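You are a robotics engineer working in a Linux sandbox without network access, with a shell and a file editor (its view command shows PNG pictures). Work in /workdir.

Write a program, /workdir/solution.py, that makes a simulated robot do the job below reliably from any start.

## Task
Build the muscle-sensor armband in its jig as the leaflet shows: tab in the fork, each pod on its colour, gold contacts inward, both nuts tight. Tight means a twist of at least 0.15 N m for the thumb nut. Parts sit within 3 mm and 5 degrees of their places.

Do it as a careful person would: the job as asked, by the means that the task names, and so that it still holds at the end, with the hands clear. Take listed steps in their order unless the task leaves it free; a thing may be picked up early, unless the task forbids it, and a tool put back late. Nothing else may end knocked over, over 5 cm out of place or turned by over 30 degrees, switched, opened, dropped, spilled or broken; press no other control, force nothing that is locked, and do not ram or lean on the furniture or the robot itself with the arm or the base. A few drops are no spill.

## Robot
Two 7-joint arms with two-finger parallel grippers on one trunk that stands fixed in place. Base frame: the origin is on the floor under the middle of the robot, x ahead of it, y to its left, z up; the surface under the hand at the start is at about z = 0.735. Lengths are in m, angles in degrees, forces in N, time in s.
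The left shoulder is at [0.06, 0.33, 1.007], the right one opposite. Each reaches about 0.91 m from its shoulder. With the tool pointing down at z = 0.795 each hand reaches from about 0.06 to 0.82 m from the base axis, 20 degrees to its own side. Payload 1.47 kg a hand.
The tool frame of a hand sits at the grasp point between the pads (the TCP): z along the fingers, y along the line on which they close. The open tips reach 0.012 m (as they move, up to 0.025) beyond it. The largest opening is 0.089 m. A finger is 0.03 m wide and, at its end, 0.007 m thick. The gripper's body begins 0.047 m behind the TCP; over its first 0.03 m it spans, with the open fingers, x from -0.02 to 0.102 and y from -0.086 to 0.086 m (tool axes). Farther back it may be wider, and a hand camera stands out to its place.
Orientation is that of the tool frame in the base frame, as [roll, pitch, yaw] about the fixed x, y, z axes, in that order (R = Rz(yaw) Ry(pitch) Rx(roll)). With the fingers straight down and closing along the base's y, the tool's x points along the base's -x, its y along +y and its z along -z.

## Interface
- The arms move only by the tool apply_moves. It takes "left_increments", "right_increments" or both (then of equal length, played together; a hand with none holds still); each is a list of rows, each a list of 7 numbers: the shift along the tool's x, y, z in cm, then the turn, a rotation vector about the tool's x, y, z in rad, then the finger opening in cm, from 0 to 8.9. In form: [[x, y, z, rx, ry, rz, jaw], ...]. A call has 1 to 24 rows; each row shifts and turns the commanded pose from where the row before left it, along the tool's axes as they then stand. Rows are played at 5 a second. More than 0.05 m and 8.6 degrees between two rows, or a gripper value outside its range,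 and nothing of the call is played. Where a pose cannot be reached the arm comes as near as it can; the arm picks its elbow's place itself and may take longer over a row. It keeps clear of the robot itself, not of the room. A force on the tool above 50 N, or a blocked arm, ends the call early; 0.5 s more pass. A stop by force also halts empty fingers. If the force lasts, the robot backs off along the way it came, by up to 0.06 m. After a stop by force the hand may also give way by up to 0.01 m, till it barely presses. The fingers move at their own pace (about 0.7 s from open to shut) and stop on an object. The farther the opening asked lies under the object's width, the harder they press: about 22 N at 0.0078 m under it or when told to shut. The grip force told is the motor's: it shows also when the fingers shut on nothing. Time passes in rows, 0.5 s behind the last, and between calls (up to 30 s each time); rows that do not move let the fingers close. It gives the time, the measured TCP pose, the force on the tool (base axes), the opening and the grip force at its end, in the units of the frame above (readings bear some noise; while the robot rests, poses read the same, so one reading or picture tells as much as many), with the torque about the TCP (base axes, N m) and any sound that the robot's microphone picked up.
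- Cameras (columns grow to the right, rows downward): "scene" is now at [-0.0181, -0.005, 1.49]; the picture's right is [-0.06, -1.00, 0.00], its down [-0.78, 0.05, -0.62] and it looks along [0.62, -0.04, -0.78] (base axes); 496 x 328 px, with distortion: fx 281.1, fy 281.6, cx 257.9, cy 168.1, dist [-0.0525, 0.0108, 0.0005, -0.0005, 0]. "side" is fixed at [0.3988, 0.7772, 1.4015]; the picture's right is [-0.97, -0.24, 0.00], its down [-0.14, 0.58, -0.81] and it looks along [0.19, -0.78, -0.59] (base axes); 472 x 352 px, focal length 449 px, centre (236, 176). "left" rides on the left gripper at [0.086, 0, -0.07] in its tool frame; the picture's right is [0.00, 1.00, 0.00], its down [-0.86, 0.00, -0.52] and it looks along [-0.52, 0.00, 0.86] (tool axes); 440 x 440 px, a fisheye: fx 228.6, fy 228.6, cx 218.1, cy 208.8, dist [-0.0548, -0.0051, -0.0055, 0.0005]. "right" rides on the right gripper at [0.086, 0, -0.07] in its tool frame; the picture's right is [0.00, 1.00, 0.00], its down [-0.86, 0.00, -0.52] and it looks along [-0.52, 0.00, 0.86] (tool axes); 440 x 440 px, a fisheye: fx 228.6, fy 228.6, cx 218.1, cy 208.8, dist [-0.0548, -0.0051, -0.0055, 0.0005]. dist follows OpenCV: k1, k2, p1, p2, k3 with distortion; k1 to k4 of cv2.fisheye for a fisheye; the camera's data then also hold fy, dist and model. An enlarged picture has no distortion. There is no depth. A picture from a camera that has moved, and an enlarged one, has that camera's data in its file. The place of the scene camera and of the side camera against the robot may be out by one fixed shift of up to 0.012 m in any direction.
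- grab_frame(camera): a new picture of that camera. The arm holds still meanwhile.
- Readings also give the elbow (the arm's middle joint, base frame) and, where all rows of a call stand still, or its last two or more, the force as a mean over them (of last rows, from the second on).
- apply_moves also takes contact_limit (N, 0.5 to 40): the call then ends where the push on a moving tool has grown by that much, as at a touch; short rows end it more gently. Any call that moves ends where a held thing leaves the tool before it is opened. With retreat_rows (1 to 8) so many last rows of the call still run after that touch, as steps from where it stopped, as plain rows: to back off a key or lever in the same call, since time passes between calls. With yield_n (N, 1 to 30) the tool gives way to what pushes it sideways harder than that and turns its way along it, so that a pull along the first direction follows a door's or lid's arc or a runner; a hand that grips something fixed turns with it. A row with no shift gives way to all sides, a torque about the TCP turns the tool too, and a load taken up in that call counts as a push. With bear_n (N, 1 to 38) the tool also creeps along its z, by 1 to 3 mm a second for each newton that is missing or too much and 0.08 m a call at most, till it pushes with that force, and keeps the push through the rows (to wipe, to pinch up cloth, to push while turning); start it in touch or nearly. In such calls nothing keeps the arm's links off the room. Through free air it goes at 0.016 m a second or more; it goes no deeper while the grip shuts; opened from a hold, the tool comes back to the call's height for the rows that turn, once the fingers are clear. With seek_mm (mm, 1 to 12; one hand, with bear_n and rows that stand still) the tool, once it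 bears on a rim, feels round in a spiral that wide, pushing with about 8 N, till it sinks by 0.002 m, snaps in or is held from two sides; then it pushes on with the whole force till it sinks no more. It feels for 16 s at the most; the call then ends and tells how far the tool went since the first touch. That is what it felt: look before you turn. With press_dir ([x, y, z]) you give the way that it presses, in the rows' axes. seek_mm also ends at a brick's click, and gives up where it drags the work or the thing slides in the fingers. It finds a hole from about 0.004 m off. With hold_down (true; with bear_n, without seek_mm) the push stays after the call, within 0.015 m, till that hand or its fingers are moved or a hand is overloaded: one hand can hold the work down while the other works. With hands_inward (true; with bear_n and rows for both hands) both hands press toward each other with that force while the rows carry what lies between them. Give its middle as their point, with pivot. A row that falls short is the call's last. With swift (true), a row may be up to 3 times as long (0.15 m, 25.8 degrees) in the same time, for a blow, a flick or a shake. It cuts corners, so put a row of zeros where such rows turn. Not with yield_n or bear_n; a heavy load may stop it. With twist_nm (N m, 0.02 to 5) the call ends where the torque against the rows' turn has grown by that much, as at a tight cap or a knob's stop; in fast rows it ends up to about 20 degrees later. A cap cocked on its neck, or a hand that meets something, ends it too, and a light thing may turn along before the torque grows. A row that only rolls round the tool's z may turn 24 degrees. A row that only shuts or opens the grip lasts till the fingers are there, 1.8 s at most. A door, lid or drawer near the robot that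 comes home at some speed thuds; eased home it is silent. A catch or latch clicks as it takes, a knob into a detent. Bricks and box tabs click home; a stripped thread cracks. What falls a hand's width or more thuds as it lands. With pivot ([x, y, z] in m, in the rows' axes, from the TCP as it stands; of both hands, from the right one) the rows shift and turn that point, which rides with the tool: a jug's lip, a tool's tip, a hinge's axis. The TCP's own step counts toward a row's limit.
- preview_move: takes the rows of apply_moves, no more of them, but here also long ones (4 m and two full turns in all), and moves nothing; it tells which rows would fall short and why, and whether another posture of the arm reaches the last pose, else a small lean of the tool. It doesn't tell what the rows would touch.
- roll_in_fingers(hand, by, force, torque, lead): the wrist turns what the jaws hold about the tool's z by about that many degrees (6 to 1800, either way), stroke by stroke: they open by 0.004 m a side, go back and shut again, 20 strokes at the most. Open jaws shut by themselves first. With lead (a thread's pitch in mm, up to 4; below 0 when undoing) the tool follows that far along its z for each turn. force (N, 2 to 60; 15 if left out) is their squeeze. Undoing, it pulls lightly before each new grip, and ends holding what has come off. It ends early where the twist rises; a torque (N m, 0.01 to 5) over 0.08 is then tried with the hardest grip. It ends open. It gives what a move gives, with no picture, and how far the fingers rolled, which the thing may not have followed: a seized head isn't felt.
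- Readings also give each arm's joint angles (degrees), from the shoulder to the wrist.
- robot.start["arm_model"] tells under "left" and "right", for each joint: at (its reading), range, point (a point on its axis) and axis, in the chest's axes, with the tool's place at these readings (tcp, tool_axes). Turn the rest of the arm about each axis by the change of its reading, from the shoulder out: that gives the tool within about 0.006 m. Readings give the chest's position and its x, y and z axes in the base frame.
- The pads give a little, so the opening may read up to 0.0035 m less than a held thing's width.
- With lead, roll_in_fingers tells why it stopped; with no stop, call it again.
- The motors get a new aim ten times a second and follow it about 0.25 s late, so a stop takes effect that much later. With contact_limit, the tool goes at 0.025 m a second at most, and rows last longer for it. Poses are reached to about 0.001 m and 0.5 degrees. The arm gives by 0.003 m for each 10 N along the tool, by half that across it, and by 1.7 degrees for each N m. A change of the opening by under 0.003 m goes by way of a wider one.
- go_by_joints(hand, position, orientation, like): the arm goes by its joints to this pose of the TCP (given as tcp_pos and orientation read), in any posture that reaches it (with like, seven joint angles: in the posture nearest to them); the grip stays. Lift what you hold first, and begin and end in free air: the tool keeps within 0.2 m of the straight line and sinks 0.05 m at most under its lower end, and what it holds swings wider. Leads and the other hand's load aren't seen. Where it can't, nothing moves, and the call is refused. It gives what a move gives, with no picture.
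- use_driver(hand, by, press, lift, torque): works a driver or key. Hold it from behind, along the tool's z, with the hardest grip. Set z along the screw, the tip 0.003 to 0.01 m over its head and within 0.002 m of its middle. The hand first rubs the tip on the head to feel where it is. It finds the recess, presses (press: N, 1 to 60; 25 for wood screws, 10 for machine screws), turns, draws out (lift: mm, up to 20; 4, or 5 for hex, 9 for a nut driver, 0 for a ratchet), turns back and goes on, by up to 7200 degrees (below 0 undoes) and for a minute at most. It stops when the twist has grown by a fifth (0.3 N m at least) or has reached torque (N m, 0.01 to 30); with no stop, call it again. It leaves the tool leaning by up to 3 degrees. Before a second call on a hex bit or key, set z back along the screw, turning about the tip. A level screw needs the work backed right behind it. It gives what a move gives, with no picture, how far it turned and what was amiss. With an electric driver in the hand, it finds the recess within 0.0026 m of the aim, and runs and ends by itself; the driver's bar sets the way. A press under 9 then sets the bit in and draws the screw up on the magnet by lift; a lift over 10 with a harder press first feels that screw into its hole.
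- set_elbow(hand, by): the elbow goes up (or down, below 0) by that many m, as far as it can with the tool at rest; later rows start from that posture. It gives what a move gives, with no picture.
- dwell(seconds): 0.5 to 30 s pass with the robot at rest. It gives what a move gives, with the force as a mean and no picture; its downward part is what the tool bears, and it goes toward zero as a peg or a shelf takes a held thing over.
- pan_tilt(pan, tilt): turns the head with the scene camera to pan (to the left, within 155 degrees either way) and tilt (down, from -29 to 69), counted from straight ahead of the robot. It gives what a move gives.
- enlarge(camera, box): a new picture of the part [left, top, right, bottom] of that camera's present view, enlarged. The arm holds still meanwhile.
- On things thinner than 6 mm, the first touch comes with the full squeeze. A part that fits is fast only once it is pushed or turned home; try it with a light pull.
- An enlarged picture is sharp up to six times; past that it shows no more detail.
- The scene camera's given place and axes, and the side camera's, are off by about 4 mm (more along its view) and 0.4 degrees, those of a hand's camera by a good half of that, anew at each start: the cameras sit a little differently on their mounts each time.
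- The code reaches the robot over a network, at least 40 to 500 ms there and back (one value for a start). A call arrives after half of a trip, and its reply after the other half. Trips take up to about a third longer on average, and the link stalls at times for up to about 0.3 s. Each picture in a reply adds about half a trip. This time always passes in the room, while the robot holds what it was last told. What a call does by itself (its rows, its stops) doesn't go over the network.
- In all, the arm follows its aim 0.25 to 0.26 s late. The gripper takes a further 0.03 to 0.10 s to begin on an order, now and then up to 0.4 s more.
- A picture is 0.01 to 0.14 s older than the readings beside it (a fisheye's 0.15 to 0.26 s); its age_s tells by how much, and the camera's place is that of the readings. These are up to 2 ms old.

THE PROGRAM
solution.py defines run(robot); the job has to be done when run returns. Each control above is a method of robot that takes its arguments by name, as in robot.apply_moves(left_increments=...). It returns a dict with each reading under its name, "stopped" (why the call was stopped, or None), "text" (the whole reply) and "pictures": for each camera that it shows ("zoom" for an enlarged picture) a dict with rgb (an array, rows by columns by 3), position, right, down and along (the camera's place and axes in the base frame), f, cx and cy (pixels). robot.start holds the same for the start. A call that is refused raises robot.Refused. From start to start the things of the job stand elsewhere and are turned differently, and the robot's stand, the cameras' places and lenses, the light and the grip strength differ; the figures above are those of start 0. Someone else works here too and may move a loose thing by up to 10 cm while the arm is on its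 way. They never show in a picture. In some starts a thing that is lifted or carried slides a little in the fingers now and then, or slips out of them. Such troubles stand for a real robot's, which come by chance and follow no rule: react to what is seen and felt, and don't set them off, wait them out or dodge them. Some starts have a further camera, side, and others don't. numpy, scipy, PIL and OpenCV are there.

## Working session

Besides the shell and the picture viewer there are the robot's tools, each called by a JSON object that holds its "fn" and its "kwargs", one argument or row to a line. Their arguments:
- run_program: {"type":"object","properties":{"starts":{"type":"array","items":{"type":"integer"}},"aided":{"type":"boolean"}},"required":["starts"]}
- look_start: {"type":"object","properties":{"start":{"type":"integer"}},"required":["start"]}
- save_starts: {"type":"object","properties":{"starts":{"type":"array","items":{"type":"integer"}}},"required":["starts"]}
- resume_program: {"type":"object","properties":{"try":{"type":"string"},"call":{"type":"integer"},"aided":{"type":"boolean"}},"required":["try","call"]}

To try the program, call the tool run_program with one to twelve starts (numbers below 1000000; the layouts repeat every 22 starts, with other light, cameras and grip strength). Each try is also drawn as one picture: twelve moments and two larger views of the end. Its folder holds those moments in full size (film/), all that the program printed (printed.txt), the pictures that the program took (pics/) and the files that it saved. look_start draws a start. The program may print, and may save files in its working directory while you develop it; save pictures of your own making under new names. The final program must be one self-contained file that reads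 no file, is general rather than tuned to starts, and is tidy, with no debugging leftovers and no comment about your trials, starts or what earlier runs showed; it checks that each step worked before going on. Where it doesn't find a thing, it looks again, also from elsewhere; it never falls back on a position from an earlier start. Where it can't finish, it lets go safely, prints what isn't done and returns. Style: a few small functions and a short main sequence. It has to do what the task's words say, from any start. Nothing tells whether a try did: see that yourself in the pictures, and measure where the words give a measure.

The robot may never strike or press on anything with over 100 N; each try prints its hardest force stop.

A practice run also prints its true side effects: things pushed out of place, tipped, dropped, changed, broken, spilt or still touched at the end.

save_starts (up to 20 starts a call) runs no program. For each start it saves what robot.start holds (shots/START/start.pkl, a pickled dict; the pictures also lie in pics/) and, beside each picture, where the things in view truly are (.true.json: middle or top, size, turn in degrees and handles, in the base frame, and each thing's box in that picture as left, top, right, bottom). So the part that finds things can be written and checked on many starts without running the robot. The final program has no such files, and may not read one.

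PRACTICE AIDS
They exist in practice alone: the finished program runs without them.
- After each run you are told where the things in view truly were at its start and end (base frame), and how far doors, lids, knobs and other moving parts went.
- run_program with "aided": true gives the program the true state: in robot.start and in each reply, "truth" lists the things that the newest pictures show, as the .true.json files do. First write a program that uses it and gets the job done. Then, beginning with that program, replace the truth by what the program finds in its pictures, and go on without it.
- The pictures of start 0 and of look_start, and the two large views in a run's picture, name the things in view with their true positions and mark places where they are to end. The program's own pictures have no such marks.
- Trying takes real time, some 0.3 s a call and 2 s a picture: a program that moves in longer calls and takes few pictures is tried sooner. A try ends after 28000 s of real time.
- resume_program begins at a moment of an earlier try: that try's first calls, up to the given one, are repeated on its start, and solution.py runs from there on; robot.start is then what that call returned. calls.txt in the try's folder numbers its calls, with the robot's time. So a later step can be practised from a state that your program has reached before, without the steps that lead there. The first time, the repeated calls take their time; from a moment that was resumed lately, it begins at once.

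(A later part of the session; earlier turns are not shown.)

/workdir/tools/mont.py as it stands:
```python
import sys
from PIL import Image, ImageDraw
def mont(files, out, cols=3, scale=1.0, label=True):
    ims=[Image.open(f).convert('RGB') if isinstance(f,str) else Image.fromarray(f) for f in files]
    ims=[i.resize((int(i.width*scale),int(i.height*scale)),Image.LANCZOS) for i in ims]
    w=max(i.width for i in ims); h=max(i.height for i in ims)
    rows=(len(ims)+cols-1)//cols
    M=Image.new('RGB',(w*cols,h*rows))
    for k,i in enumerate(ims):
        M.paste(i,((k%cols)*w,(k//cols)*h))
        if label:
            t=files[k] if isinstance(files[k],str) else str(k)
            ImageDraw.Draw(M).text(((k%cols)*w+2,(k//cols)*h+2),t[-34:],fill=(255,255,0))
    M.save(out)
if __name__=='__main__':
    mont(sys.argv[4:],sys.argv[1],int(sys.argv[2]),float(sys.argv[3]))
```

```bash
cd /workdir; cat v/mock.txt | grep -vE "gtilt 0 tilt [0-4] c0.0" | head -90; cut -c1-230 runs/007_start0/log.txt | head -150
```

```text
start 1 [0.704 0.1   0.735] [27, 15]
  green pod   [0.803 0.02 ] -> [ 0.45  -0.026] left  w17 gtilt 30 tilt 30 c0.0  1.6s
  red pod     [0.438 0.046] -> SEAT left  w17 gtilt 0 tilt 0 c1.3  4.2s
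  top ring    [ 0.722 -0.279] -> SEAT right w18 gtilt 15 tilt 15 c3.0  1.8s
time 478.5999999999852
start 2 [0.654 0.201 0.735] [34, 16]
  yellow pod  [ 0.822 -0.043] -> SEAT left  w17 gtilt 30 tilt 34 c3.3  4.3s
  white pod   [0.763 0.545] -> SEAT left  w17 gtilt 0 tilt 3 c1.3  2.3s
  purple pod  [0.889 0.476] -> [0.398 0.01 ] left  w17 gtilt 45 tilt 45 c0.0  3.2s
time 467.09999999998576
start 3 [0.654 0.1   0.735] [32, 23]
  orange pod  [ 0.637 -0.301] -> SEAT right w17 gtilt 15 tilt 15 c1.3  3.0s
  red pod     [0.775 0.125] -> [0.462 0.126] left  w26 gtilt 15 tilt 15 c0.0  1.8s
time 455.0999999999863
start 4 [0.654 0.1   0.735] [31, 23]
  orange pod  [ 0.631 -0.291] -> SEAT right w17 gtilt 15 tilt 15 c1.3  3.2s
  red pod     [0.765 0.002] -> [0.454 0.046] left  w26 gtilt 15 tilt 15 c0.0  2.2s
  first nut   [ 0.813 -0.261] -> [0.45 0.05] right w22 gtilt 15 tilt 15 c3.0  0.8s
time 474.3999999999853
start 5 [0.654 0.1   0.735] [32, 23]
  black pod   [0.705 0.048] -> [0.43  0.118] left  w26 gtilt 45 tilt 45 c3.3  0.8s
  green pod   [0.812 0.383] -> SEAT left  w17 gtilt 15 tilt 15 c0.0  0.7s
time 439.79999999998705
start 6 [0.654 0.1   0.735] [32, 23]
    !! leaflet 1.7 spare 9.6 [0.829 0.333 0.801]
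    !! leaflet 1.3 spare 8.8 [0.83  0.333 0.797]
    !! leaflet 1.3 spare 8.8 [0.83  0.333 0.797]
  green pod   [0.83  0.334] -> SEAT left  w17 gtilt 15 tilt 15 c3.3  1.8s
  yellow pod  [0.766 0.073] -> SEAT left  w17 gtilt 15 tilt 16 c1.3  2.3s
  orange pod  [ 0.795 -0.201] -> [ 0.462 -0.03 ] right w26 gtilt 60 tilt 30 c3.3  0.5s
  purple pod  [0.822 0.457] -> SEAT left  w17 gtilt 15 tilt 15 c1.3  1.3s
time 479.8999999999851
start 7 [ 0.654 -0.     0.735] [27, 27]
  red pod     [0.665 0.244] -> SEAT left  w17 gtilt 0 tilt 0 c1.3  2.8s
  purple pod  [0.766 0.041] -> [ 0.45  -0.002] left  w26 gtilt 15 tilt 15 c0.0  1.9s
time 473.9999999999855
start 8 [0.654 0.1   0.735] [32, 23]
  yellow pod  [0.755 0.081] -> [0.486 0.126] left  w17 gtilt 15 tilt 15 c0.0  1.4s
  first nut   [ 0.824 -0.275] -> [0.45 0.05] right w22 gtilt 15 tilt 15 c3.0  0.6s
time 516.1999999999844
start 9 [0.654 0.    0.735] [27, 27]
  yellow pod  [ 0.887 -0.293] -> [0.434 0.094] right w17 gtilt 30 tilt 30 c0.0  2.1s
time 412.9999999999883
start 10 [0.654 0.1   0.735] [32, 23]
  white pod   [0.828 0.422] -> SEAT left  w17 gtilt 15 tilt 17 c3.3  1.8s
  blue pod    [ 0.636 -0.29 ] -> SEAT right w17 gtilt 15 tilt 15 c1.3  3.3s
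  second nut  [ 0.78  -0.151] -> [0.446 0.058] right w22 gtilt 15 tilt 15 c3.0  0.3s
time 424.8999999999877
   4.7      jump left (270.0 450.0 1020.0|yaw 0.0 tilt 0.0) d[-0.5  0.   0.2] r[-0.1 -0.2  0.1]
   8.5      jump right (270.0 -330.0 1020.0|yaw 0.0 tilt 0.0) d[-0.2  0.2 -0.5] r[-0.1  0.1  0. ]
  27.8      move 12 right 24 {} (602.3 -3.7 905.8|yaw -180.0 tilt 0.2) d[-0.3 -0.6  0.9] r[ 0.2 -0.1  0. ] F [0.0, 0.4, 0.6] gap 88.7 0.0 q3 7 q7 -147 
  35.8      move 15 right 28 {} (672.5 -21.8 912.1|yaw -0.8 tilt 14.9) d[-0.4  2.2  0.4] r[-0.2  0.  -0. ] F [-0.1, -0.3, -0.7] gap 88.7 0.1 q3 -25 q7 15 
  40.5      move 17 right 16 {} (657.0 -59.1 905.4|yaw -90.1 tilt 0.4) d[ 0.4 -1.8  0.5] r[ 0.4 -0.  -0.1] F [-0.5, -0.5, -0.4] gap 88.7 0.2 q3 -40 q7 100 
  47.7      move 20 right 25 {} (620.0 30.8 905.8|yaw 91.1 tilt 15.0) d[ 0.5  0.3 -0.4] r[-0.3 -0.2  0.3] F [-0.1, 0.0, 0.5] gap 88.7 0.1 q3 -10 q7 -60 
  47.7 calibrate right (655.4 -0.0 734.5|yaw -89.8 tilt 0.0) mount [-0.7 -0.1  1.1] [0.02, -0.04, -0.13] [('o001', np.float64(0.47)), ('o002', np.float64(0.59)), ('o003', np.float64(0.54)), ('o004', np.float64(0.61))] leaflet (790
  62.1      move 22 right 15 {} (270.4 -330.6 1019.6|yaw 0.0 tilt 0.1) d[ 0.4 -0.6 -0.4] r[ 0.1  0.1 -0. ] F [-0.2, 0.0, -0.1] gap 88.7 0.0 q3 -13 q7 13 
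  71.6      move 24 left 19 {} (600.3 -0.0 904.1|yaw 180.0 tilt 0.1) d[-1.1 -0.6 -0.3] r[ 0.1 -0.  -0. ] F [0.7, 0.0, 0.5] gap 88.7 0.0 q3 22 q7 -141 
  79.3      move 27 left 27 {} (671.7 21.4 911.8|yaw 0.9 tilt 14.9) d[0.1 1.1 0.6] r[-0.2  0.2  0. ] F [0.6, 0.7, 0.3] gap 88.7 0.1 q3 -8 q7 22 
  79.3 calibrate left (655.4 -0.0 734.5|yaw -89.8 tilt 0.0) mount [-1.1 -0.4 -0.1] [0.11, 0.01, -0.22] [('o005', np.float64(0.54)), ('o006', np.float64(0.63))] leaflet (790.8 10.9 734.9|yaw -88.3 tilt 0.4)
  89.2      move 29 left 18 {} (270.7 448.6 1018.5|yaw 0.0 tilt 0.1) d[ 0.7 -1.4 -1.5] r[ 0.  -0.1 -0. ] F [-0.2, 0.3, -0.8] gap 88.7 0.1 q3 -26 q7 -4 
  89.2 survey o007 real 74 total 169
  89.2   found pod ring 0.86 (560.6 156.2 734.5|yaw 164.2 tilt 0.0)
  89.2   found green pod 0.73 (696.7 246.1 734.5|yaw -172.7 tilt 0.0)
  89.2   found yellow pod 0.84 (733.2 30.3 734.5|yaw 157.7 tilt 0.0)
  89.2   found orange pod 0.91 (586.6 -197.6 734.5|yaw 100.7 tilt 0.0)
  89.2   found red pod 0.89 (828.8 366.8 734.5|yaw -179.3 tilt 0.0)
  89.2   found black pod 0.85 (533.0 -29.0 734.5|yaw 107.6 tilt 0.0)
  89.2   found white pod 0.78 (679.0 351.0 734.5|yaw -64.6 tilt 0.0)
  89.2   found purple pod 0.73 (607.1 -10.1 742.5|yaw -57.8 tilt 0.0)
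  89.2   found blue pod 0.71 (483.8 4.2 734.5|yaw -51.4 tilt 0.0)
  89.2   found top ring 0.97 (480.6 -155.1 734.5|yaw -1.9 tilt 0.0)
  89.2   found first nut 0.85 (669.7 -151.6 734.5|yaw 1.3 tilt 0.0)
  89.2   found second nut 0.85 (518.5 -355.0 734.5|yaw 1.5 tilt 0.0)
  89.2 TRANSFER purple pod aside (607.1 -10.1 742.5|yaw -57.8 tilt 0.0)
  89.2   plan purple pod ('right', '(0.0 -0.9 50.0|yaw 90.0 tilt 0.0)', 0.026, '(606.4 -10.6 792.5|yaw 32.2 tilt 0.0)') real 6.9
 125.9      move 36 right 16 {} (605.5 -10.6 862.2|yaw 32.0 tilt 0.1) d[-0.9  0.  -0.3] r[ 0.1 -0.  -0.2] F [0.1, -0.2, 0.3] gap 36.8 0.0 q3 0 q7 -2 
 125.9   inspect purple pod o008 grade 0.89 merit 112 (605.6 -10.6 741.4|yaw -57.7 tilt 0.1) d[-1.5 -0.4 -1.1] r[ 0.1 -0.   0.2]
 125.9   plan purple pod ('right', '(0.0 -0.9 50.0|yaw 90.0 tilt 0.0)', 0.026, '(604.9 -11.2 791.4|yaw 32.3 tilt 0.1)') real 5.1
 135.5      move 38 right 1 {} (604.6 -11.5 840.4|yaw 32.4 tilt 0.2) d[-0.2 -0.2 -1. ] r[-0.1  0.2  0.1] F [-0.5, 0.3, 0.3] gap 36.8 0.0 q3 0 q7 -2 
 138.9      move 39 right 1 {'step': 0.004, 'contact_limit': 5} (605.9 -10.5 791.4|yaw 32.4 tilt 0.1) d[ 1.   0.7 -0. ] r[-0.1  0.2  0.1] F [0.9, -0.6, 0.0] gap 36.8 0.0 q3 -1 q7 -3 
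 140.8      move 40 right 1 {} (605.0 -10.3 791.9|yaw 32.4 tilt 0.4) d[-0.9  0.2  0.5] r[ 0.1 -0.5 -0. ] F [0.6, 0.0, 1.8] gap 26.0 18.4 q3 -2 q7 -3 
 142.7      move 41 right 2 {'step': 0.02} (604.7 -8.9 875.8|yaw 32.4 tilt 0.1) d[-0.3  1.4  0.7] r[0.  0.4 0. ] F [-0.7, 0.6, -1.0] gap 26.0 17.9 q3 -1 q7 -2 
 145.2      move 42 right 8 {} (405.4 -15.6 874.5|yaw 44.6 tilt 0.5) d[ 0.1 -1.8 -0.6] r[ 0.1 -0.1 -0.5] F [-0.2, -0.2, -1.1] gap 26.0 18.1 q3 5 q7 -2 
 145.2   measure purple pod o009 grade 0.82 merit 123 (404.7 -16.9 823.7|yaw -44.7 tilt 0.9) in tool d[-1.9 -0.2  0.3] r[ 0.4  0.6 -0.8]
 147.9      move 44 right 1 {} (407.5 -12.4 859.7|yaw 44.6 tilt 0.6) d[ 0.5 -0.4 -0.8] r[0.  0.  0.3] F [-0.1, 0.3, -0.7] gap 26.0 18.2 q3 5 q7 -1 
 152.3      move 45 right 1 {'step': 0.004, 'contact_limit': 4} (405.5 -10.6 790.0|yaw 44.5 tilt 0.6) d[-1.5  1.4 -1.3] r[0.  0.  0.2] F [0.3, 0.3, 0.2] gap 26.0 18.2 q3 5 q7 1 
 152.3   measure purple pod o010 grade 0.82 merit 124 (404.8 -12.5 739.3|yaw -45.4 tilt 0.5) in tool d[ 0.3  0.2 -0.1] r[-0.1  0.5  0.7]
 154.9      move 47 right 1 {} (406.6 -12.0 790.9|yaw 44.5 tilt 1.2) d[-0.4 -0.2 -0.3] r[-0.3  0.2 -0.4] F [-1.6, -0.1, -0.6] gap 26.0 18.3 q3 5 q7 1 
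 155.9      move 48 right 1 {} (407.8 -10.7 792.2|yaw 45.0 tilt 0.5) d[0.8 1.1 1. ] r[ 0.4 -0.3  0.1] F [-0.7, 0.2, -0.1] gap 26.0 18.3 q3 5 q7 0 
 157.0      move 49 right 1 {} (407.2 -12.8 791.5|yaw 45.0 tilt 1.2) d[ 0.2 -1.   0.3] r[-0.3  0.   0.1] F [-0.4, -0.4, 0.6] gap 26.0 18.2 q3 5 q7 0 
 159.6      move 50 right 1 {'step': 0.001, 'contact_limit': 4} (406.8 -11.7 783.8|yaw 45.0 tilt 0.7) d[-0.2  0.1  0.6] r[0.3 0.2 0.1] F [0.4, 0.5, 2.5] gap 26.0 18.7 q3 5 q7 -0 
 159.6   lower: left -1.4
 160.8      move 51 right 1 {} (406.9 -11.9 782.8|yaw 45.0 tilt 0.7) d[ 0.1 -0.2 -1. ] r[0. 0. 0.] F [0.0, -0.6, 0.0] gap 31.3 0.1 q3 5 q7 -0 
 162.8      move 52 right 2 {'step': 0.015} (407.1 -10.0 853.3|yaw 45.0 tilt 0.6) d[-0.3  1.2  0.5] r[ 0.1 -0.1  0. ] F [0.0, 0.3, 0.1] gap 31.3 0.0 q3 6 q7 -1 
 162.8   inspect purple pod o011 grade 0.87 merit 113 (405.9 -13.6 733.2|yaw -44.3 tilt 0.2) d[-0.1  0.4 -1.3] r[-0.  -0.2  0.7]
 162.8 RESULT purple pod not seated (405.9 -13.6 733.2|yaw -44.3 tilt 0.2)
 170.0      move 54 right 12 {} (269.3 -330.3 1020.4|yaw 0.1 tilt 0.3) d[-0.7 -0.3  0.4] r[-0.1 -0.3  0.1] F [0.2, -0.3, -0.2] gap 31.3 0.0 q3 -11 q7 12 
 170.0 survey o012 real 15 total 261
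 170.0 TRANSFER yellow pod aside (733.2 30.3 734.5|yaw 157.7 tilt 0.0)
 170.0   plan yellow pod ('left', '(3.6 -0.9 49.5|yaw 180.0 tilt 15.0)', 0.0168, '(730.1 32.5 784.0|yaw -22.3 tilt 15.0)') real 3.1
 185.3      move 61 left 18 {} (715.4 42.3 851.0|yaw -22.5 tilt 14.8) d[ 2.   2.9 -1.7] r[ 0.3  0.1 -0.2] F [0.2, -0.8, -0.2] gap 27.6 0.0 q3 -1 q7 2 
 185.3   inspect yellow pod o013 grade 0.92 merit 112 (724.1 30.2 741.1|yaw 157.1 tilt 0.5) d[-9.1 -0.1  6.6] r[-0.1 -0.5 -0.6]
 185.3   plan yellow pod ('left', '(0.0 -0.9 50.0|yaw 180.0 tilt 0.0)', 0.0168, '(723.3 31.5 791.1|yaw -22.9 tilt 2.4)') real 2.4
 192.7      move 63 left 1 {} (720.8 32.1 841.6|yaw -22.8 tilt 2.7) d[-0.5 -0.1  0.6] r[-0.3 -0.2  0.1] F [-0.2, 0.1, 0.9] gap 27.6 0.0 q3 -0 q7 1 
 196.1      move 64 left 1 {'step': 0.004, 'contact_limit': 5} (720.8 30.9 791.7|yaw -22.8 tilt 2.2) d[-2.5 -0.6  0.6] r[-0.2  0.4  0.1] F [0.3, 0.0, -0.4] gap 27.6 0.1 q3 0 q7 1 
 197.3      move 65 left 1 {} (721.0 30.5 790.9|yaw -22.8 tilt 2.3) d[ 0.2 -0.4 -0.8] r[-0.  -0.1  0. ] F [0.8, 0.0, 0.2] gap 16.4 17.9 q3 0 q7 1 
 199.3      move 66 left 2 {'step': 0.02} (717.0 32.4 874.4|yaw -22.8 tilt 2.3) d[-0.4  0.3 -0.7] r[0. 0. 0.] F [0.9, -0.1, 0.3] gap 16.4 18.2 q3 0 q7 2 
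 203.4      move 67 left 16 {} (423.1 65.5 875.1|yaw -44.9 tilt 1.7) d[-0.5 -1.7  0.1] r[ 0.3 -0.  -0. ] F [-0.3, 0.3, 0.3] gap 16.4 18.1 q3 8 q7 -9 
 203.4   measure yellow pod o014 grade 0.70 merit 82 (424.9 63.2 826.5|yaw 135.4 tilt 1.0) in tool d[ 0.5  1.4 -1.2] r[ 0.6  0.6 -0.4]
 206.1      move 69 left 1 {} (425.1 69.4 859.8|yaw -45.3 tilt 1.6) d[0.1 0.9 1.1] r[ 0.1 -0.  -0. ] F [0.3, 0.6, 0.0] gap 16.4 18.4 q3 8 q7 -11 
 210.5      move 70 left 1 {'step': 0.004, 'contact_limit': 4} (424.1 69.0 789.1|yaw -45.4 tilt 1.5) d[-0.9  0.5 -0. ] r[ 0.1  0.1 -0.1] F [-0.5, 0.8, 0.0] gap 16.4 17.8 q3 8 q7 -10 
 210.5   measure yellow pod o015 grade 0.70 merit 86 (425.5 66.7 740.0|yaw 134.8 tilt 0.3) in tool d[ 0.2 -0.4  0.4] r[0.  0.4 0.1]
 213.2      move 72 left 1 {} (424.5 68.0 789.4|yaw -45.4 tilt 1.5) d[-0.3 -0.1 -0.2] r[-0.2 -0.2 -0.2] F [-0.3, -0.2, -0.1] gap 16.4 18.5 q3 8 q7 -10 
 215.6      move 73 left 1 {'step': 0.001, 'contact_limit': 4} (425.6 67.9 782.8|yaw -44.8 tilt 1.7) d[ 0.8 -0.2  1.2] r[-0.3  0.2  0.4] F [0.0, -1.1, 2.8] gap 16.4 18.4 q3 8 q7 -10 
 215.6   lower: left -0.8
 216.8      move 74 left 1 {} (425.5 68.0 781.6|yaw -44.8 tilt 1.2) d[-0.1  0.1 -1.2] r[0.5 0.1 0. ] F [-0.3, 0.1, 0.5] gap 20.8 0.0 q3 7 q7 -9 
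 218.9      move 75 left 2 {'step': 0.015} (426.7 69.6 851.0|yaw -44.8 tilt 1.2) d[ 0.7  0.2 -0.6] r[0. 0. 0.] F [0.0, -0.9, -0.4] gap 20.8 0.1 q3 8 q7 -10 
 218.9   inspect yellow pod o016 grade 0.88 merit 135 (426.0 66.0 732.9|yaw 135.1 tilt 1.4) d[ 0.   0.  -1.6] r[-0.4 -1.3  0.1]
 218.9 RESULT yellow pod not seated (426.0 66.0 732.9|yaw 135.1 tilt 1.4)
 225.8      move 77 left 13 {} (269.7 450.5 1022.0|yaw -0.3 tilt 0.1) d[-0.3  0.5  2. ] r[-0.1 -0.1 -0.3] F [-0.2, 0.2, 0.1] gap 20.8 0.0 q3 -18 q7 -13 
 225.8 survey o017 real 14 total 334
 225.8 TRANSFER pod ring seat (560.6 156.2 734.5|yaw 164.2 tilt 0.0)
 225.8   plan pod ring ('right', '(42.9 31.2 27.5|yaw 126.0 tilt 0.0)', 0.0185, '(510.8 137.9 762.0|yaw -69.8 tilt 0.0)') real 1.7
 239.0      move 84 right 17 {} (512.3 136.1 847.4|yaw -70.1 tilt 0.2) d[ 1.5 -1.8 -2.1] r[-0.2  0.  -0.3] F [0.0, 0.3, 0.5] gap 29.0 0.1 q3 19 q7 124 
 239.0   inspect pod ring o018 grade 0.71 merit 734 (560.6 157.2 734.3|yaw 164.1 tilt 0.5) d[ 0.1  1.  -0.2] r[ 0.4 -0.3 -0.1]
 239.0   plan pod ring ('right', '(42.9 31.2 27.5|yaw 126.0 tilt 0.0)', 0.0185, '(510.7 138.8 761.4|yaw -69.9 tilt 0.5)') real 1.5
 249.0      move 86 right 1 {} (510.8 137.6 811.4|yaw -70.0 tilt 0.4) d[ 0.4 -0.8  0. ] r[-0.   0.5 -0.1] F [-0.4, -0.1, -0.3] gap 29.0 0.1 q3 18 q7 124 
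 252.6      move 87 right 1 {'step': 0.004, 'contact_limit': 5} (510.3 141.2 762.6|yaw -69.7 tilt 0.5) d[-0.4  2.4  1.2] r[0.  0.  0.2] F [0.0, 0.5, 0.1] gap 29.0 0.0 q3 16 q7 125 
 253.8      move 88 right 1 {} (510.1 141.3 762.7|yaw -69.7 tilt 0.5) d[-0.2  0.1  0.1] r[0. 0. 0.] F [0.0, 0.3, -1.1] gap 19.5 19.6 q3 16 q7 124 
 256.0      move 89 right 2 {'step': 0.02} (508.1 141.9 855.0|yaw -69.7 tilt 0.7) d[-2.   0.6  1.3] r[ 0.  -0.3 -0. ] F [0.7, -0.5, -1.7] gap 19.5 19.4 q3 17 q7 123 
 262.1      move 90 right 22 {} (686.3 -44.6 852.7|yaw 36.3 tilt 0.1) d[ 1.8 -0.5 -0.7] r[ 0.1  0.1 -0.1] F [0.6, 0.6, -1.5] gap 19.5 19.6 q3 32 q7 -1 
 262.1   measure pod ring o019 grade 0.77 merit 594 (654.0 -2.4 824.0|yaw -87.3 tilt 0.5) in tool d[-3.8 -0.4  0.1] r[ 0.3 -0.1 -2.6]
 266.6      move 92 right 1 {} (684.6 -43.7 839.2|yaw 33.9 tilt 0.5) d[-1.  -0.2 -0.4] r[ 0.2 -0.2  0.1] F [0.2, 0.4, -0.7] gap 19.5 19.2 q3 31 q7 2 
 270.1      move 93 right 1 {'step': 0.004, 'contact_limit': 4} (685.2 -43.9 786.1|yaw 33.9 tilt 0.2) d[-0.4 -0.4  0.4] r[-0.   0.3  0.1] F [-0.1, 0.0, -1.6] gap 19.5 19.8 q3 29 q7 3 
 270.1   measure pod ring o020 grade 0.76 merit 561 (655.0 -0.4 757.4|yaw -89.3 tilt 0.4) in tool d[ 0.2  0.1 -0.3] r[-0.4 -0.1 -0.4]
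 274.4      move 95 right 1 {} (685.8 -44.4 785.0|yaw 33.4 tilt 0.1) d[ 0.6 -0.5  0. ] r[-0.1  0.  -0. ] F [-0.3, 0.0, -0.7] gap 19.5 19.5 q3 29 q7 3 
 275.4      move 96 right 1 {} (685.2 -42.6 784.9|yaw 33.4 tilt 0.1) d[ 0.   1.3 -0.1] r[-0.1  0.  -0. ] F [0.3, -0.9, -1.3] gap 19.5 19.5 q3 29 q7 3 
 276.4      move 97 right 1 {} (685.3 -44.4 786.1|yaw 33.4 tilt 0.2) d[ 0.1 -0.5  1.1] r[-0.1 -0.1 -0. ] F [0.9, -0.8, -0.6] gap 19.5 18.7 q3 29 q7 3 
 280.8    call 98 apply_moves {'contact_limit': 4} stopped: stopped in row 18 (right hand): the force on the tool changed by as much as was asked; the commanded pose now lies on the row's line, as far along as the tool got | right
 280.8      move 98 right 1 {'step': 0.001, 'contact_limit': 4} (684.6 -43.6 770.7|yaw 33.4 tilt 0.3) d[-0.6  0.3  1.7] r[ 0.1  0.2 -0. ] F [0.2, -0.3, 0.9] gap 19.5 19.4 q3 29 q7 3 STOP
 280.8   lower: left -0.3
 282.0      move 99 right 1 {} (684.5 -43.6 770.7|yaw 33.4 tilt 0.6) d[-0.1  0.   0. ] r[ 0.  -0.6 -0. ] F [0.5, 0.4, 0.4] gap 24.7 0.0 q3 29 q7 4 
 284.1      move 100 right 2 {'step': 0.015} (684.5 -44.5 850.0|yaw 33.4 tilt 0.6) d[ 0.6 -0.5  0.3] r[0. 0. 0.] F [0.4, 0.1, 0.3] gap 24.7 0.0 q3 30 q7 2 
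 284.1   inspect pod ring o021 grade 0.66 merit 597 (655.1 0.3 742.4|yaw -89.9 tilt 0.2) d[-0.3  0.3 -0.1] r[ 0.1  0.  -0.1]
 284.1 RESULT pod ring done (655.1 0.3 742.4|yaw -89.9 tilt 0.2)
 296.0      move 102 right 18 {} (271.2 -329.5 1021.5|yaw 0.2 tilt 0.2) d[1.2 0.5 1.5] r[0.1 0.2 0.2] F [-0.4, -0.5, 0.3] gap 24.7 0.2 q3 6 q7 -6 
 296.0 survey o022 real 17 total 425
 296.0 TRANSFER green pod seat (696.7 246.1 734.5|yaw -172.7 tilt 0.0)
 296.0   plan green pod ('left', '(0.0 -0.9 50.0|yaw 180.0 tilt 0.0)', 0.0168, '(696.6 247.0 784.5|yaw 7.3 tilt 0.0)') real 2.8
 308.9      move 109 left 15 {} (697.7 246.6 853.6|yaw 7.3 tilt 0.2) d[ 1.1 -0.4 -0.9] r[0.2 0.1 0. ] F [1.3, -1.2, 0.7] gap 28.1 0.0 q3 -1 q7 14 
 308.9   inspect green pod o023 grade 0.74 merit 95 (699.4 247.6 734.3|yaw -174.0 tilt 4.7) d[ 2.7  1.6 -0.3] r[ 2.2 -4.1 -1.2]
 308.9   plan green pod ('left', '(0.0 -0.9 50.0|yaw 180.0 tilt 0.0)', 0.0168, '(695.7 246.7 784.1|yaw 6.0 tilt 4.7)') real 2.8
 316.3      move 111 left 1 {} (691.2 245.1 832.4|yaw 6.0 tilt 4.6) d[-0.9  0.3 -1.5] r[-0.1  0.  -0. ] F [0.4, -0.3, -1.0] gap 28.1 0.2 q3 -2 q7 16 
 319.7      move 112 left 1 {'step': 0.004, 'contact_limit': 5} (695.7 247.1 786.8|yaw 6.0 tilt 4.7) d[-0.   0.4  2.7] r[-0.1 -0.1 -0. ] F [0.4, -0.6, -0.3] gap 28.1 0.1 q3 -2 q7 16 
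 320.9      move 113 left 1 {} (695.8 246.9 787.7|yaw 6.0 tilt 4.6) d[ 0.1 -0.2  0.9] r[-0.   0.1  0. ] F [0.9, 0.0, 1.2] gap 16.8 17.4 q3 -2 q7 16 
 323.2    call 114 apply_moves {} stopped: stopped in row 5 (left hand): the held thing left the tool; the commanded pose is now the measured one | left joints allow a turn about the tool's z of: [210.0, -180.0] / stopped in row 5
 323.2      move 114 left 2 {'step': 0.02} (695.8 247.0 880.3|yaw 6.0 tilt 4.7) d[0.  0.1 1.1] r[ 0.  -0.1 -0. ] F [-0.3, -0.1, 0.5] gap 8.2 0.1 q3 -2 q7 15 STOP
 323.2 TROUBLE the green pod is not in the fingers
 324.4      move 115 left 1 {} (695.8 247.0 880.1|yaw 6.0 tilt 4.7) d[ 0.   0.  -0.2] r[0. 0. 0.] F [0.3, 0.2, 0.9] gap 12.7 0.1 q3 -2 q7 15 
 326.4      move 116 left 2 {'step': 0.015} (691.1 244.4 949.4|yaw 5.9 tilt 4.7) d[ 0.4 -0.1 -0.5] r[-0.  -0.  -0.1] F [0.0, 0.9, -0.3] gap 12.7 0.0 q3 -2 q7 15 
 330.1      move 117 left 14 {} (269.7 448.9 1021.6|yaw 0.2 tilt 0.2) d[-0.3 -1.1  1.6] r[ 0.  -0.2  0.2] F [0.8, -0.5, 0.4] gap 12.7 0.0 q3 -16 q7 -15 
 330.1 survey o024 real 32 total 492
 330.1   found green pod 0.63 (705.4 248.1 747.5|yaw -80.3 tilt 90.0)
 330.1 TRANSFER green pod seat (705.4 248.1 747.5|yaw -80.3 tilt 90.0)
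 330.1   plan green pod ('right', '(-18.6 -0.9 54.2|yaw 180.0 tilt 30.0)', 0.0168, '(651.6 242.4 766.1|yaw 7.0 tilt 60.0)') real 1.2
 359.0      move 124 right 20 {} (592.3 235.7 851.6|yaw 7.1 tilt 59.7) d[0.9 0.6 1.2] r[-0.2  0.3 -0.2] F [0.7, -1.2, -0.5] gap 28.1 0.0 q3 121 q7 72 
 359.0   inspect green pod o025 grade 0.82 merit 123 (705.5 248.7 748.1|yaw 72.7 tilt 89.3) d[0.1 0.6 0.6] r[ 1.5 -0.5  0.3]
 359.0   plan green pod ('right', '(-18.6 -0.9 54.2|yaw 180.0 tilt 30.0)', 0.0168, '(651.5 242.2 766.0|yaw 4.7 tilt 60.7)') real 0.7
 363.9      move 126 right 1 {} (608.0 234.7 790.0|yaw 5.0 tilt 60.9) d[-0.4 -1.4 -0.5] r[-0.  -0.3  0.2] F [0.5, 0.4, -0.5] gap 28.1 0.0 q3 120 q7 77 
 367.4      move 127 right 1 {'step': 0.004, 'contact_limit': 5} (651.7 243.1 763.8|yaw 4.5 tilt 60.9) d[ 0.2  0.9 -2.2] r[-0.  -0.3 -0.3] F [-0.4, 0.2, -0.3] gap 28.1 0.1 q3 121 q7 78 
 368.8      move 128 right 1 {} (651.7 243.1 763.8|yaw 4.6 tilt 60.9) d[0. 0. 0.] r[0.  0.  0.1] F [0.1, 0.2, 0.3] gap 16.9 17.5 q3 121 q7 78 
 371.1      move 129 right 2 {'step': 0.02} (652.9 242.9 870.3|yaw 4.5 tilt 60.6) d[ 1.2 -0.2 -0.3] r[ 0.   0.3 -0. ] F [-0.2, 0.8, -0.3] gap 16.9 17.7 q3 124 q7 70 
 379.8    call 131 apply_moves {} stopped: stopped in row 9 (right hand): the held thing left the tool; the commanded pose is now the measured one | right joints allow a turn about the tool's z of: [200.0, -180.0] / heard: thud / 
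 379.8      move 131 right 25 {} (355.5 57.7 884.9|yaw 44.7 tilt 29.4) d[-0.8 -1.   1.3] r[ 0.3 -0.2 -0.3] F [-0.6, 1.1, -0.1] gap 8.1 0.1 q3 148 q7 -5 STOP
 379.8 TROUBLE the right arm was stopped on its way
 380.8      move 132 right 1 {} (355.6 57.7 884.9|yaw 44.7 tilt 29.4) d[0.1 0.  0. ] r[0. 0. 0.] F [0.5, 0.2, -0.3] gap 12.8 0.1 q3 148 q7 -5 
 382.6      move 133 right 2 {'step': 0.015} (379.5 81.6 945.0|yaw 44.7 tilt 29.4) d[-0.4 -0.4 -0.9] r[0. 0. 0.] F [0.9, 0.6, -1.0] gap 12.8 0.0 q3 148 q7 -5 
 388.3      move 134 right 24 {} (270.4 -329.7 1019.1|yaw 0.0 tilt 0.1) d[ 0.4  0.3 -0.9] r[0.1 0.  0. ] F [0.3, -0.4, -0.4] gap 12.8 0.0 q3 145 q7 55 
 388.3 survey o026 real 17 total 560
 388.3   found green pod 0.84 (327.8 61.2 743.8|yaw -50.3 tilt 90.0)
 388.3 TRANSFER green pod seat (327.8 61.2 743.8|yaw -50.3 tilt 90.0)
 388.3   plan green pod ('left', '(0.0 17.7 54.2|yaw 90.0 tilt 30.0)', 0.026, '(286.2 26.6 761.5|yaw 39.7 tilt 60.0)') real 1.1
 405.8      move 142 left 27 {} (238.9 -11.7 850.0|yaw 39.8 tilt 60.0) d[-0.7  0.5 -0.4] r[0.  0.  0.1] F [-0.5, 0.2, -0.2] gap 37.0 0.1 q3 37 q7 159 
 405.8   inspect green pod o027 grade 0.88 merit 165 (326.8 61.8 744.9|yaw -50.6 tilt 89.9) d[-1.   0.6  1.1] r[ 0.2  0.  -0.3]
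 405.8   plan green pod ('left', '(0.0 24.3 42.4|yaw -90.0 tilt 60.0)', 0.026, '(294.0 34.8 769.0|yaw -140.7 tilt 30.1)') real 0.7
 418.1      move 145 left 33 {} (267.5 12.6 853.7|yaw -140.9 tilt 30.2) d[ 0.5  0.2 -0.3] r[ 0.2  0.  -0.1] F [-1.3, 0.9, -0.6] gap 37.0 0.1 q3 70 q7 -45 
 418.1   inspect green pod o028 grade 0.89 merit 134 (327.4 62.0 744.6|yaw -50.4 tilt 89.7) d[ 0.6  0.2 -0.3] r[ 0.  -0.3  0.2]
 418.1   plan green pod ('left', '(0.0 17.7 54.2|yaw 90.0 tilt 30.0)', 0.026, '(285.6 27.4 761.9|yaw 39.7 tilt 60.3)') real 0.7
 430.2      move 148 left 32 {} (239.0 -12.0 850.5|yaw 40.1 tilt 60.3) d[ 0.3 -0.6  0.1] r[-0.2 -0.1 -0.1] F [-0.2, 0.1, 0.2] gap 37.0 0.0 q3 38 q7 160 
 430.2   inspect green pod o029 grade 0.90 merit 170 (326.9 61.9 745.0|yaw -50.5 tilt 89.6) d[-0.5 -0.1  0.3] r[ 0.1  0.1 -0.2]
 430.2   plan green pod ('left', '(0.0 17.7 54.2|yaw 90.0 tilt 30.0)', 0.026, '(285.0 27.4 762.3|yaw 39.3 tilt 60.4)') real 0.9
 435.8      move 150 left 1 {} (251.4 -2.4 785.5|yaw 39.3 tilt 60.6) d[-0.  -2.2 -1.5] r[ 0.2 -0.2  0. ] F [0.3, -0.5, 0.0] gap 37.0 0.3 q3 34 q7 165 
 439.2      move 151 left 1 {'step': 0.004, 'contact_limit': 5} (284.8 29.0 762.9|yaw 39.3 tilt 60.4) d[-0.2  1.6  0.6] r[ 0. -0.  0.] F [0.0, 0.0, 0.0] gap 37.0 0.1 q3 31 q7 166 
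 440.4      move 152 left 1 {} (285.1 29.1 763.1|yaw 38.8 tilt 60.0) d[0.3 0.1 0.2] r[-0.   0.5  0. ] F [-0.1, 0.6, 1.0] gap 26.1 18.4 q3 31 q7 166 
 442.5      move 153 left 2 {'step': 0.02} (284.1 30.2 868.5|yaw 38.8 tilt 60.0) d[-1.   1.1 -0.2] r[0. 0. 0.] F [0.1, -0.1, 0.0] gap 26.1 18.4 q3 36 q7 153 
 447.9      move 154 left 15 {} (689.6 60.5 882.6|yaw 52.2 tilt 29.6) d[-0.3 -0.9  2.3] r[-0.  -0.3  0.2] F [0.1, 0.0, -0.3] gap 26.1 17.9 q3 35 q7 73 
 447.9   measure green pod o030 grade 0.85 merit 165 (680.5 42.3 826.9|yaw -35.7 tilt 3.6) in tool d[-0.9 -1.   3.4] r[-0.4 -0.2  0.2]
 450.5      move 156 left 1 {} (695.9 61.8 867.6|yaw 52.1 tilt 29.1) d[ 0.9  0.5 -0.5] r[ 0.1 -0.2  0.2] F [-0.7, 0.2, 0.0] gap 26.1 18.1 q3 34 q7 72 
```

```bash
cd /workdir; cut -c1-260 runs/007_start0/log.txt | sed -n 151,215p; python3 tools/mont.py v/a.png 3 0.85 runs/007_start0/o00[1-6]*.jpg
```

```text
 454.1      move 157 left 1 {'step': 0.004, 'contact_limit': 4} (693.8 62.2 810.9|yaw 51.6 tilt 29.1) d[-1.2  0.9 -1.1] r[ 0.1 -0.1 -0.3] F [-1.1, 0.2, -1.2] gap 26.1 18.4 q3 33 q7 70 
 454.1   measure green pod o031 grade 0.87 merit 154 (684.7 44.0 756.2|yaw -35.5 tilt 4.5) in tool d[-0.9 -0.  -0.8] r[-0.6  0.8 -0.5]
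 456.7      move 159 left 1 {} (695.3 61.6 811.9|yaw 50.6 tilt 30.0) d[ 0.  -0.7  1.3] r[-0.1  0.1 -0.2] F [0.3, -0.2, 0.6] gap 26.1 18.3 q3 34 q7 69 
 457.7      move 160 left 1 {} (695.3 62.6 809.5|yaw 51.2 tilt 30.0) d[ 0.   0.3 -1.1] r[-0.   0.2  0.4] F [-0.5, 0.5, 0.0] gap 26.1 18.2 q3 34 q7 69 
 459.9    call 161 apply_moves {'contact_limit': 4} stopped: stopped in row 7 (left hand): the force on the tool changed by as much as was asked; the commanded pose now lies on the row's line, as far along as the tool got | left joints allow a turn about the t
 459.9      move 161 left 1 {'step': 0.001, 'contact_limit': 4} (695.6 63.0 807.0|yaw 50.7 tilt 30.1) d[ 0.3  0.7 11.4] r[-0.2  0.2 -0.1] F [1.0, 0.3, 0.5] gap 26.1 18.2 q3 34 q7 68 STOP
 459.9   lower: left 9.4
 460.9      move 162 left 1 {} (695.6 61.6 810.6|yaw 50.8 tilt 29.4) d[ 0.3 -0.7 -0. ] r[ 0.4 -0.3  0. ] F [-0.1, -0.1, 0.0] gap 26.1 18.1 q3 33 q7 69 
 460.9   measure green pod o032 grade 0.85 merit 148 (687.1 44.0 756.4|yaw -35.2 tilt 5.0) in tool d[ 0.7 -0.3 -0.9] r[-0.5 -1.  -0.6]
 463.7      move 164 left 1 {} (694.0 60.5 810.0|yaw 50.5 tilt 29.3) d[-0.7  0.2 -0.6] r[-0.2  0.5  0.2] F [-0.3, -0.2, -0.7] gap 26.1 18.1 q3 33 q7 69 
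 464.7      move 165 left 1 {} (695.3 60.7 810.7|yaw 49.8 tilt 28.9) d[0.6 0.4 0.1] r[-0.2 -0.1 -0.3] F [0.4, 0.0, 0.1] gap 26.1 18.1 q3 33 q7 68 
 465.7      move 166 left 1 {} (694.5 60.6 810.9|yaw 50.5 tilt 28.6) d[-0.2  0.3  0.3] r[ 0.3 -0.   0.2] F [-0.5, 0.3, -0.4] gap 26.1 18.3 q3 33 q7 69 
 470.0    call 167 apply_moves {'contact_limit': 4} stopped: stopped in row 16 (left hand): the force on the tool changed by as much as was asked; the commanded pose now lies on the row's line, as far along as the tool got | left joints allow a turn about the 
 470.0      move 167 left 1 {'step': 0.001, 'contact_limit': 4} (694.0 59.2 799.2|yaw 49.8 tilt 29.0) d[-0.7 -1.1  3.6] r[-0.2 -0.1 -0.3] F [-0.1, 1.3, 0.8] gap 26.1 17.4 q3 33 q7 68 STOP
 470.0   lower: left 1.6
 471.2      move 168 left 1 {} (694.0 59.2 799.1|yaw 49.8 tilt 29.0) d[ 0.   0.  -0.1] r[0. 0. 0.] F [-1.2, -0.6, 0.5] gap 31.2 0.0 q3 33 q7 68 
 473.2      move 169 left 2 {'step': 0.015} (700.0 93.4 860.4|yaw 49.8 tilt 29.0) d[-0.4  0.8  0.1] r[0. 0. 0.] F [-0.2, -0.3, 0.6] gap 31.2 0.1 q3 33 q7 67 
 473.2   inspect green pod o033 grade 0.90 merit 141 (685.2 41.1 743.1|yaw -35.8 tilt 0.5) d[-1.  -2.1 -0.1] r[ 0.2 -0.3  0.1]
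 473.2 RESULT green pod done (685.2 41.1 743.1|yaw -35.8 tilt 0.5)
 482.1      move 171 left 19 {} (269.6 449.0 1020.1|yaw 0.3 tilt 0.3) d[-0.4 -1.   0.1] r[ 0.2 -0.2  0.3] F [-0.2, -0.2, -0.1] gap 31.2 0.0 q3 4 q7 -33 
 482.1 survey o034 real 20 total 681
 482.1 TRANSFER yellow pod seat (426.0 66.0 732.9|yaw 135.1 tilt 1.4)
 482.1   plan yellow pod ('left', '(4.0 -0.9 50.0|yaw 180.0 tilt 0.0)', 0.0168, '(422.7 69.9 782.8|yaw -44.9 tilt 1.4)') real 6.4
 498.7      move 178 left 13 {} (418.4 68.6 852.9|yaw -45.2 tilt 1.3) d[-2.6 -1.8  0.1] r[-0.3  0.3 -0.3] F [0.2, -0.1, 0.3] gap 28.0 0.3 q3 54 q7 -3 
 498.7   inspect yellow pod o035 grade 0.80 merit 95 (425.8 65.8 732.3|yaw 135.4 tilt 1.5) d[-0.2 -0.2 -0.6] r[-0.5  0.1  0.3]
 498.7   plan yellow pod ('left', '(4.0 -0.9 50.0|yaw 180.0 tilt 0.0)', 0.0168, '(422.5 70.1 782.2|yaw -44.6 tilt 1.5)') real 5.4
 509.2      move 180 left 1 {} (421.7 71.8 832.4|yaw -44.4 tilt 1.3) d[0.2 0.8 0.3] r[0.2 0.1 0.2] F [-0.1, -0.2, -0.2] gap 28.0 0.0 q3 51 q7 1 
 512.6      move 181 left 1 {'step': 0.004, 'contact_limit': 5} (422.9 69.5 782.6|yaw -44.4 tilt 1.3) d[ 0.4 -0.6  0.4] r[0.2 0.1 0.2] F [0.2, -0.2, 0.0] gap 28.0 0.0 q3 45 q7 10 
 513.9      move 182 left 1 {} (422.8 69.6 782.7|yaw -44.4 tilt 1.8) d[-0.1  0.1  0.1] r[ 0.  -0.6  0. ] F [0.1, -0.2, -0.3] gap 16.7 16.9 q3 45 q7 11 
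 515.9      move 183 left 2 {'step': 0.02} (423.2 71.1 876.2|yaw -44.4 tilt 1.5) d[0.4 1.5 0.8] r[-0.1  0.4 -0. ] F [0.1, -0.1, -0.5] gap 16.7 17.0 q3 56 q7 -6 
 521.5      move 184 left 23 {} (704.7 10.7 875.6|yaw 108.0 tilt 1.6) d[ 0.4 -3.3  0.1] r[ 0.  -0.1 -0.3] F [-0.6, 0.2, -0.3] gap 16.7 16.8 q3 9 q7 137 
 521.5   measure yellow pod o036 grade 0.74 merit 94 (705.9 13.5 826.8|yaw -72.0 tilt 3.2) in tool d[-0.  -0.  -1.8] r[-0.  -1.5 -0.2]
 524.7      move 186 left 1 {} (705.2 12.4 860.3|yaw 108.5 tilt 1.8) d[ 1.2 -0.7  1.6] r[-0.  -0.1  0.4] F [0.2, -0.6, 0.0] gap 16.7 16.3 q3 9 q7 138 
 529.0      move 187 left 1 {'step': 0.004, 'contact_limit': 4} (703.0 14.2 802.4|yaw 108.0 tilt 1.8) d[-1.   1.1 -2.5] r[-0.  -0.1 -0.1] F [-0.6, -0.5, -0.1] gap 16.7 16.4 q3 8 q7 138 
 529.0   measure yellow pod o037 grade 0.59 merit 47 (706.3 3.3 754.0|yaw -71.7 tilt 16.2) in tool d[-14.3  -2.9  -0.3] r[  2.8 -14.2  -0.4]
 532.5      move 189 left 2 {'step': 0.02} (703.5 14.4 874.6|yaw 108.0 tilt 1.7) d[ 0.5  0.2 -0.2] r[ 0.1  0.1 -0. ] F [0.2, 0.2, -0.1] gap 16.7 16.5 q3 8 q7 137 
 536.8      move 190 left 17 {} (352.0 54.8 878.5|yaw 44.7 tilt 15.8) d[-0.   2.4 -0.1] r[-0.   0.2 -0.1] F [-0.3, -0.3, -0.5] gap 16.7 16.5 q3 23 q7 107 
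 536.8   measure yellow pod o038 grade 0.73 merit 84 (365.9 64.2 832.6|yaw -135.3 tilt 15.8) in tool d[14.6  3.   0.3] r[-2.6 15.7  0.4]
 539.7      move 192 left 2 {'step': 0.02} (352.4 53.0 894.4|yaw 44.7 tilt 15.9) d[ 0.4 -1.8  0.9] r[-0.1 -0.1 -0.1] F [0.5, -0.1, 0.6] gap 16.7 16.2 q3 23 q7 106 
 543.9      move 193 left 17 {} (699.7 14.8 874.1|yaw 108.0 tilt 0.9) d[-1.7 -0.2  0.7] r[-0.  -0.2 -0.1] F [0.1, -0.4, 0.2] gap 16.7 16.2 q3 6 q7 136 
 543.9   measure yellow pod o039 grade 0.71 merit 88 (700.1 17.8 823.9|yaw -71.8 tilt 1.2) in tool d[-0.3 -0.6  1.5] r[ 0.  -0.2 -0.2]
 546.6      move 195 left 1 {} (702.5 15.6 859.8|yaw 108.0 tilt 0.4) d[ 0.7  0.2 -0.1] r[-0.2  0.3  0.1] F [-0.4, 1.4, -0.2] gap 16.7 15.7 q3 5 q7 135 
 550.3      move 196 left 1 {'step': 0.004, 'contact_limit': 4} (704.8 12.5 807.1|yaw 108.0 tilt 0.4) d[-0.5 -1.2  0.8] r[0.3 0.2 0.1] F [0.4, 0.0, -0.1] gap 16.7 16.6 q3 5 q7 136 
 550.3   measure yellow pod o040 grade 0.76 merit 88 (704.3 16.8 757.9|yaw -71.9 tilt 0.4) in tool d[ 1.1 -0.2 -0.9] r[0.2 0.3 0.1]
 552.6      move 198 left 1 {} (705.2 13.9 805.7|yaw 108.0 tilt 1.0) d[-0.4  0.9  0.3] r[ 0.  -0.1 -0. ] F [-0.1, 0.7, 0.2] gap 16.7 16.3 q3 5 q7 136 
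 553.6      move 199 left 1 {} (705.9 13.6 804.3|yaw 108.0 tilt 0.9) d[ 0.3  0.6 -1.1] r[ 0.1  0.  -0. ] F [0.4, 0.1, -0.2] gap 16.7 16.3 q3 5 q7 136 
 554.6      move 200 left 1 {} (706.1 12.6 805.7|yaw 108.0 tilt 0.9) d[ 0.5 -0.4  0.3] r[ 0.1  0.  -0. ] F [-0.2, -0.2, -0.2] gap 16.7 16.3 q3 5 q7 136 
 558.8    call 201 apply_moves {'contact_limit': 4} stopped: stopped in row 16 (left hand): the force on the tool changed by as much as was asked; the commanded pose now lies on the row's line, as far along as the tool got | left joints allow a turn about the 
 558.8      move 201 left 1 {'step': 0.001, 'contact_limit': 4} (706.0 12.7 792.9|yaw 108.0 tilt 1.2) d[ 0.4 -0.3  2.5] r[-0.4 -0.  -0. ] F [-1.0, -1.0, -0.1] gap 16.7 16.8 q3 5 q7 136 STOP
 558.8   lower: left 0.5
 560.0      move 202 left 1 {} (705.9 12.6 792.7|yaw 108.0 tilt 1.2) d[-0.1 -0.1 -0.2] r[0. 0. 0.] F [1.1, -0.6, -0.2] gap 22.2 0.1 q3 5 q7 136 
 562.0      move 203 left 2 {'step': 0.015} (704.1 14.2 863.6|yaw 108.0 tilt 1.2) d[-0.7  0.7  0.9] r[ 0.  -0.1  0. ] F [-0.1, -0.1, -0.7] gap 22.2 0.0 q3 5 q7 135 
 562.0   inspect yellow pod o041 grade 0.78 merit 101 (704.3 16.3 743.3|yaw -72.6 tilt 2.9) d[-1.2 -0.5  0.2] r[ 2.   1.8 -0.7]
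 562.0 RESULT yellow pod not seated (704.3 16.3 743.3|yaw -72.6 tilt 2.9)
 572.4      move 206 left 27 {} (270.1 450.5 1019.0|yaw -0.2 tilt 0.1) d[ 0.1  0.5 -1. ] r[-0.1  0.  -0.2] F [0.4, -1.1, -0.8] gap 22.2 0.1 q3 -20 q7 -11 
 572.4 survey o042 real 17 total 818
 572.4 TRANSFER yellow pod seat (704.3 16.3 743.3|yaw -72.6 tilt 2.9)
 572.4   plan yellow pod ('left', '(0.3 -0.9 62.0|yaw -0.0 tilt 15.0)', 0.0168, '(705.5 13.4 805.2|yaw -72.3 tilt 12.4)') real 2.8
 586.7      move 213 left 18 {} (705.0 28.6 875.5|yaw -72.4 tilt 12.3) d[2.8 0.6 2. ] r[ 0.1 -0.2  0. ] F [-0.6, -0.7, -0.2] gap 28.0 0.0 q3 4 q7 -53 
 586.7   inspect yellow pod o043 grade 0.79 merit 93 (707.0 16.0 743.1|yaw 107.6 tilt 1.0) d[ 2.7 -0.3 -0.2] r[  -1.4    4.  -179.7]
 586.7   plan yellow pod ('left', '(0.0 -0.9 50.0|yaw 180.0 tilt 0.0)', 0.0168, '(707.1 16.0 793.2|yaw -72.4 tilt 1.0)') real 2.5
 594.1      move 215 left 1 {} (705.6 15.6 841.6|yaw -72.3 tilt 0.9) d[-0.7 -0.1 -1.5] r[0.2 0.2 0.1] F [-0.3, -0.8, -0.9] gap 28.0 0.0 q3 -1 q7 -46 
 598.3      move 216 left 1 {'step': 0.004, 'contact_limit': 5} (707.4 15.9 792.5|yaw -72.3 tilt 1.1) d[ 0.3 -0.1 -0.7] r[-0.3 -0.2  0.1] F [-0.7, 0.3, 0.6] gap 28.0 0.1 q3 -1 q7 -46 
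 599.5      move 217 left 1 {} (705.4 15.0 791.4|yaw -72.4 tilt 0.7) d[-2.  -0.9 -1.1] r[-0.   0.4 -0.1] F [-1.6, -0.9, 0.3] gap 16.7 16.8 q3 -1 q7 -46 
 602.1      move 218 left 2 {'step': 0.02} (703.2 17.1 873.1|yaw -72.3 tilt 1.0) d[1.3 0.4 0.2] r[ 0.4 -0.2  0.1] F [-0.2, -0.5, -0.7] gap 16.7 17.8 q3 -1 q7 -46 
```

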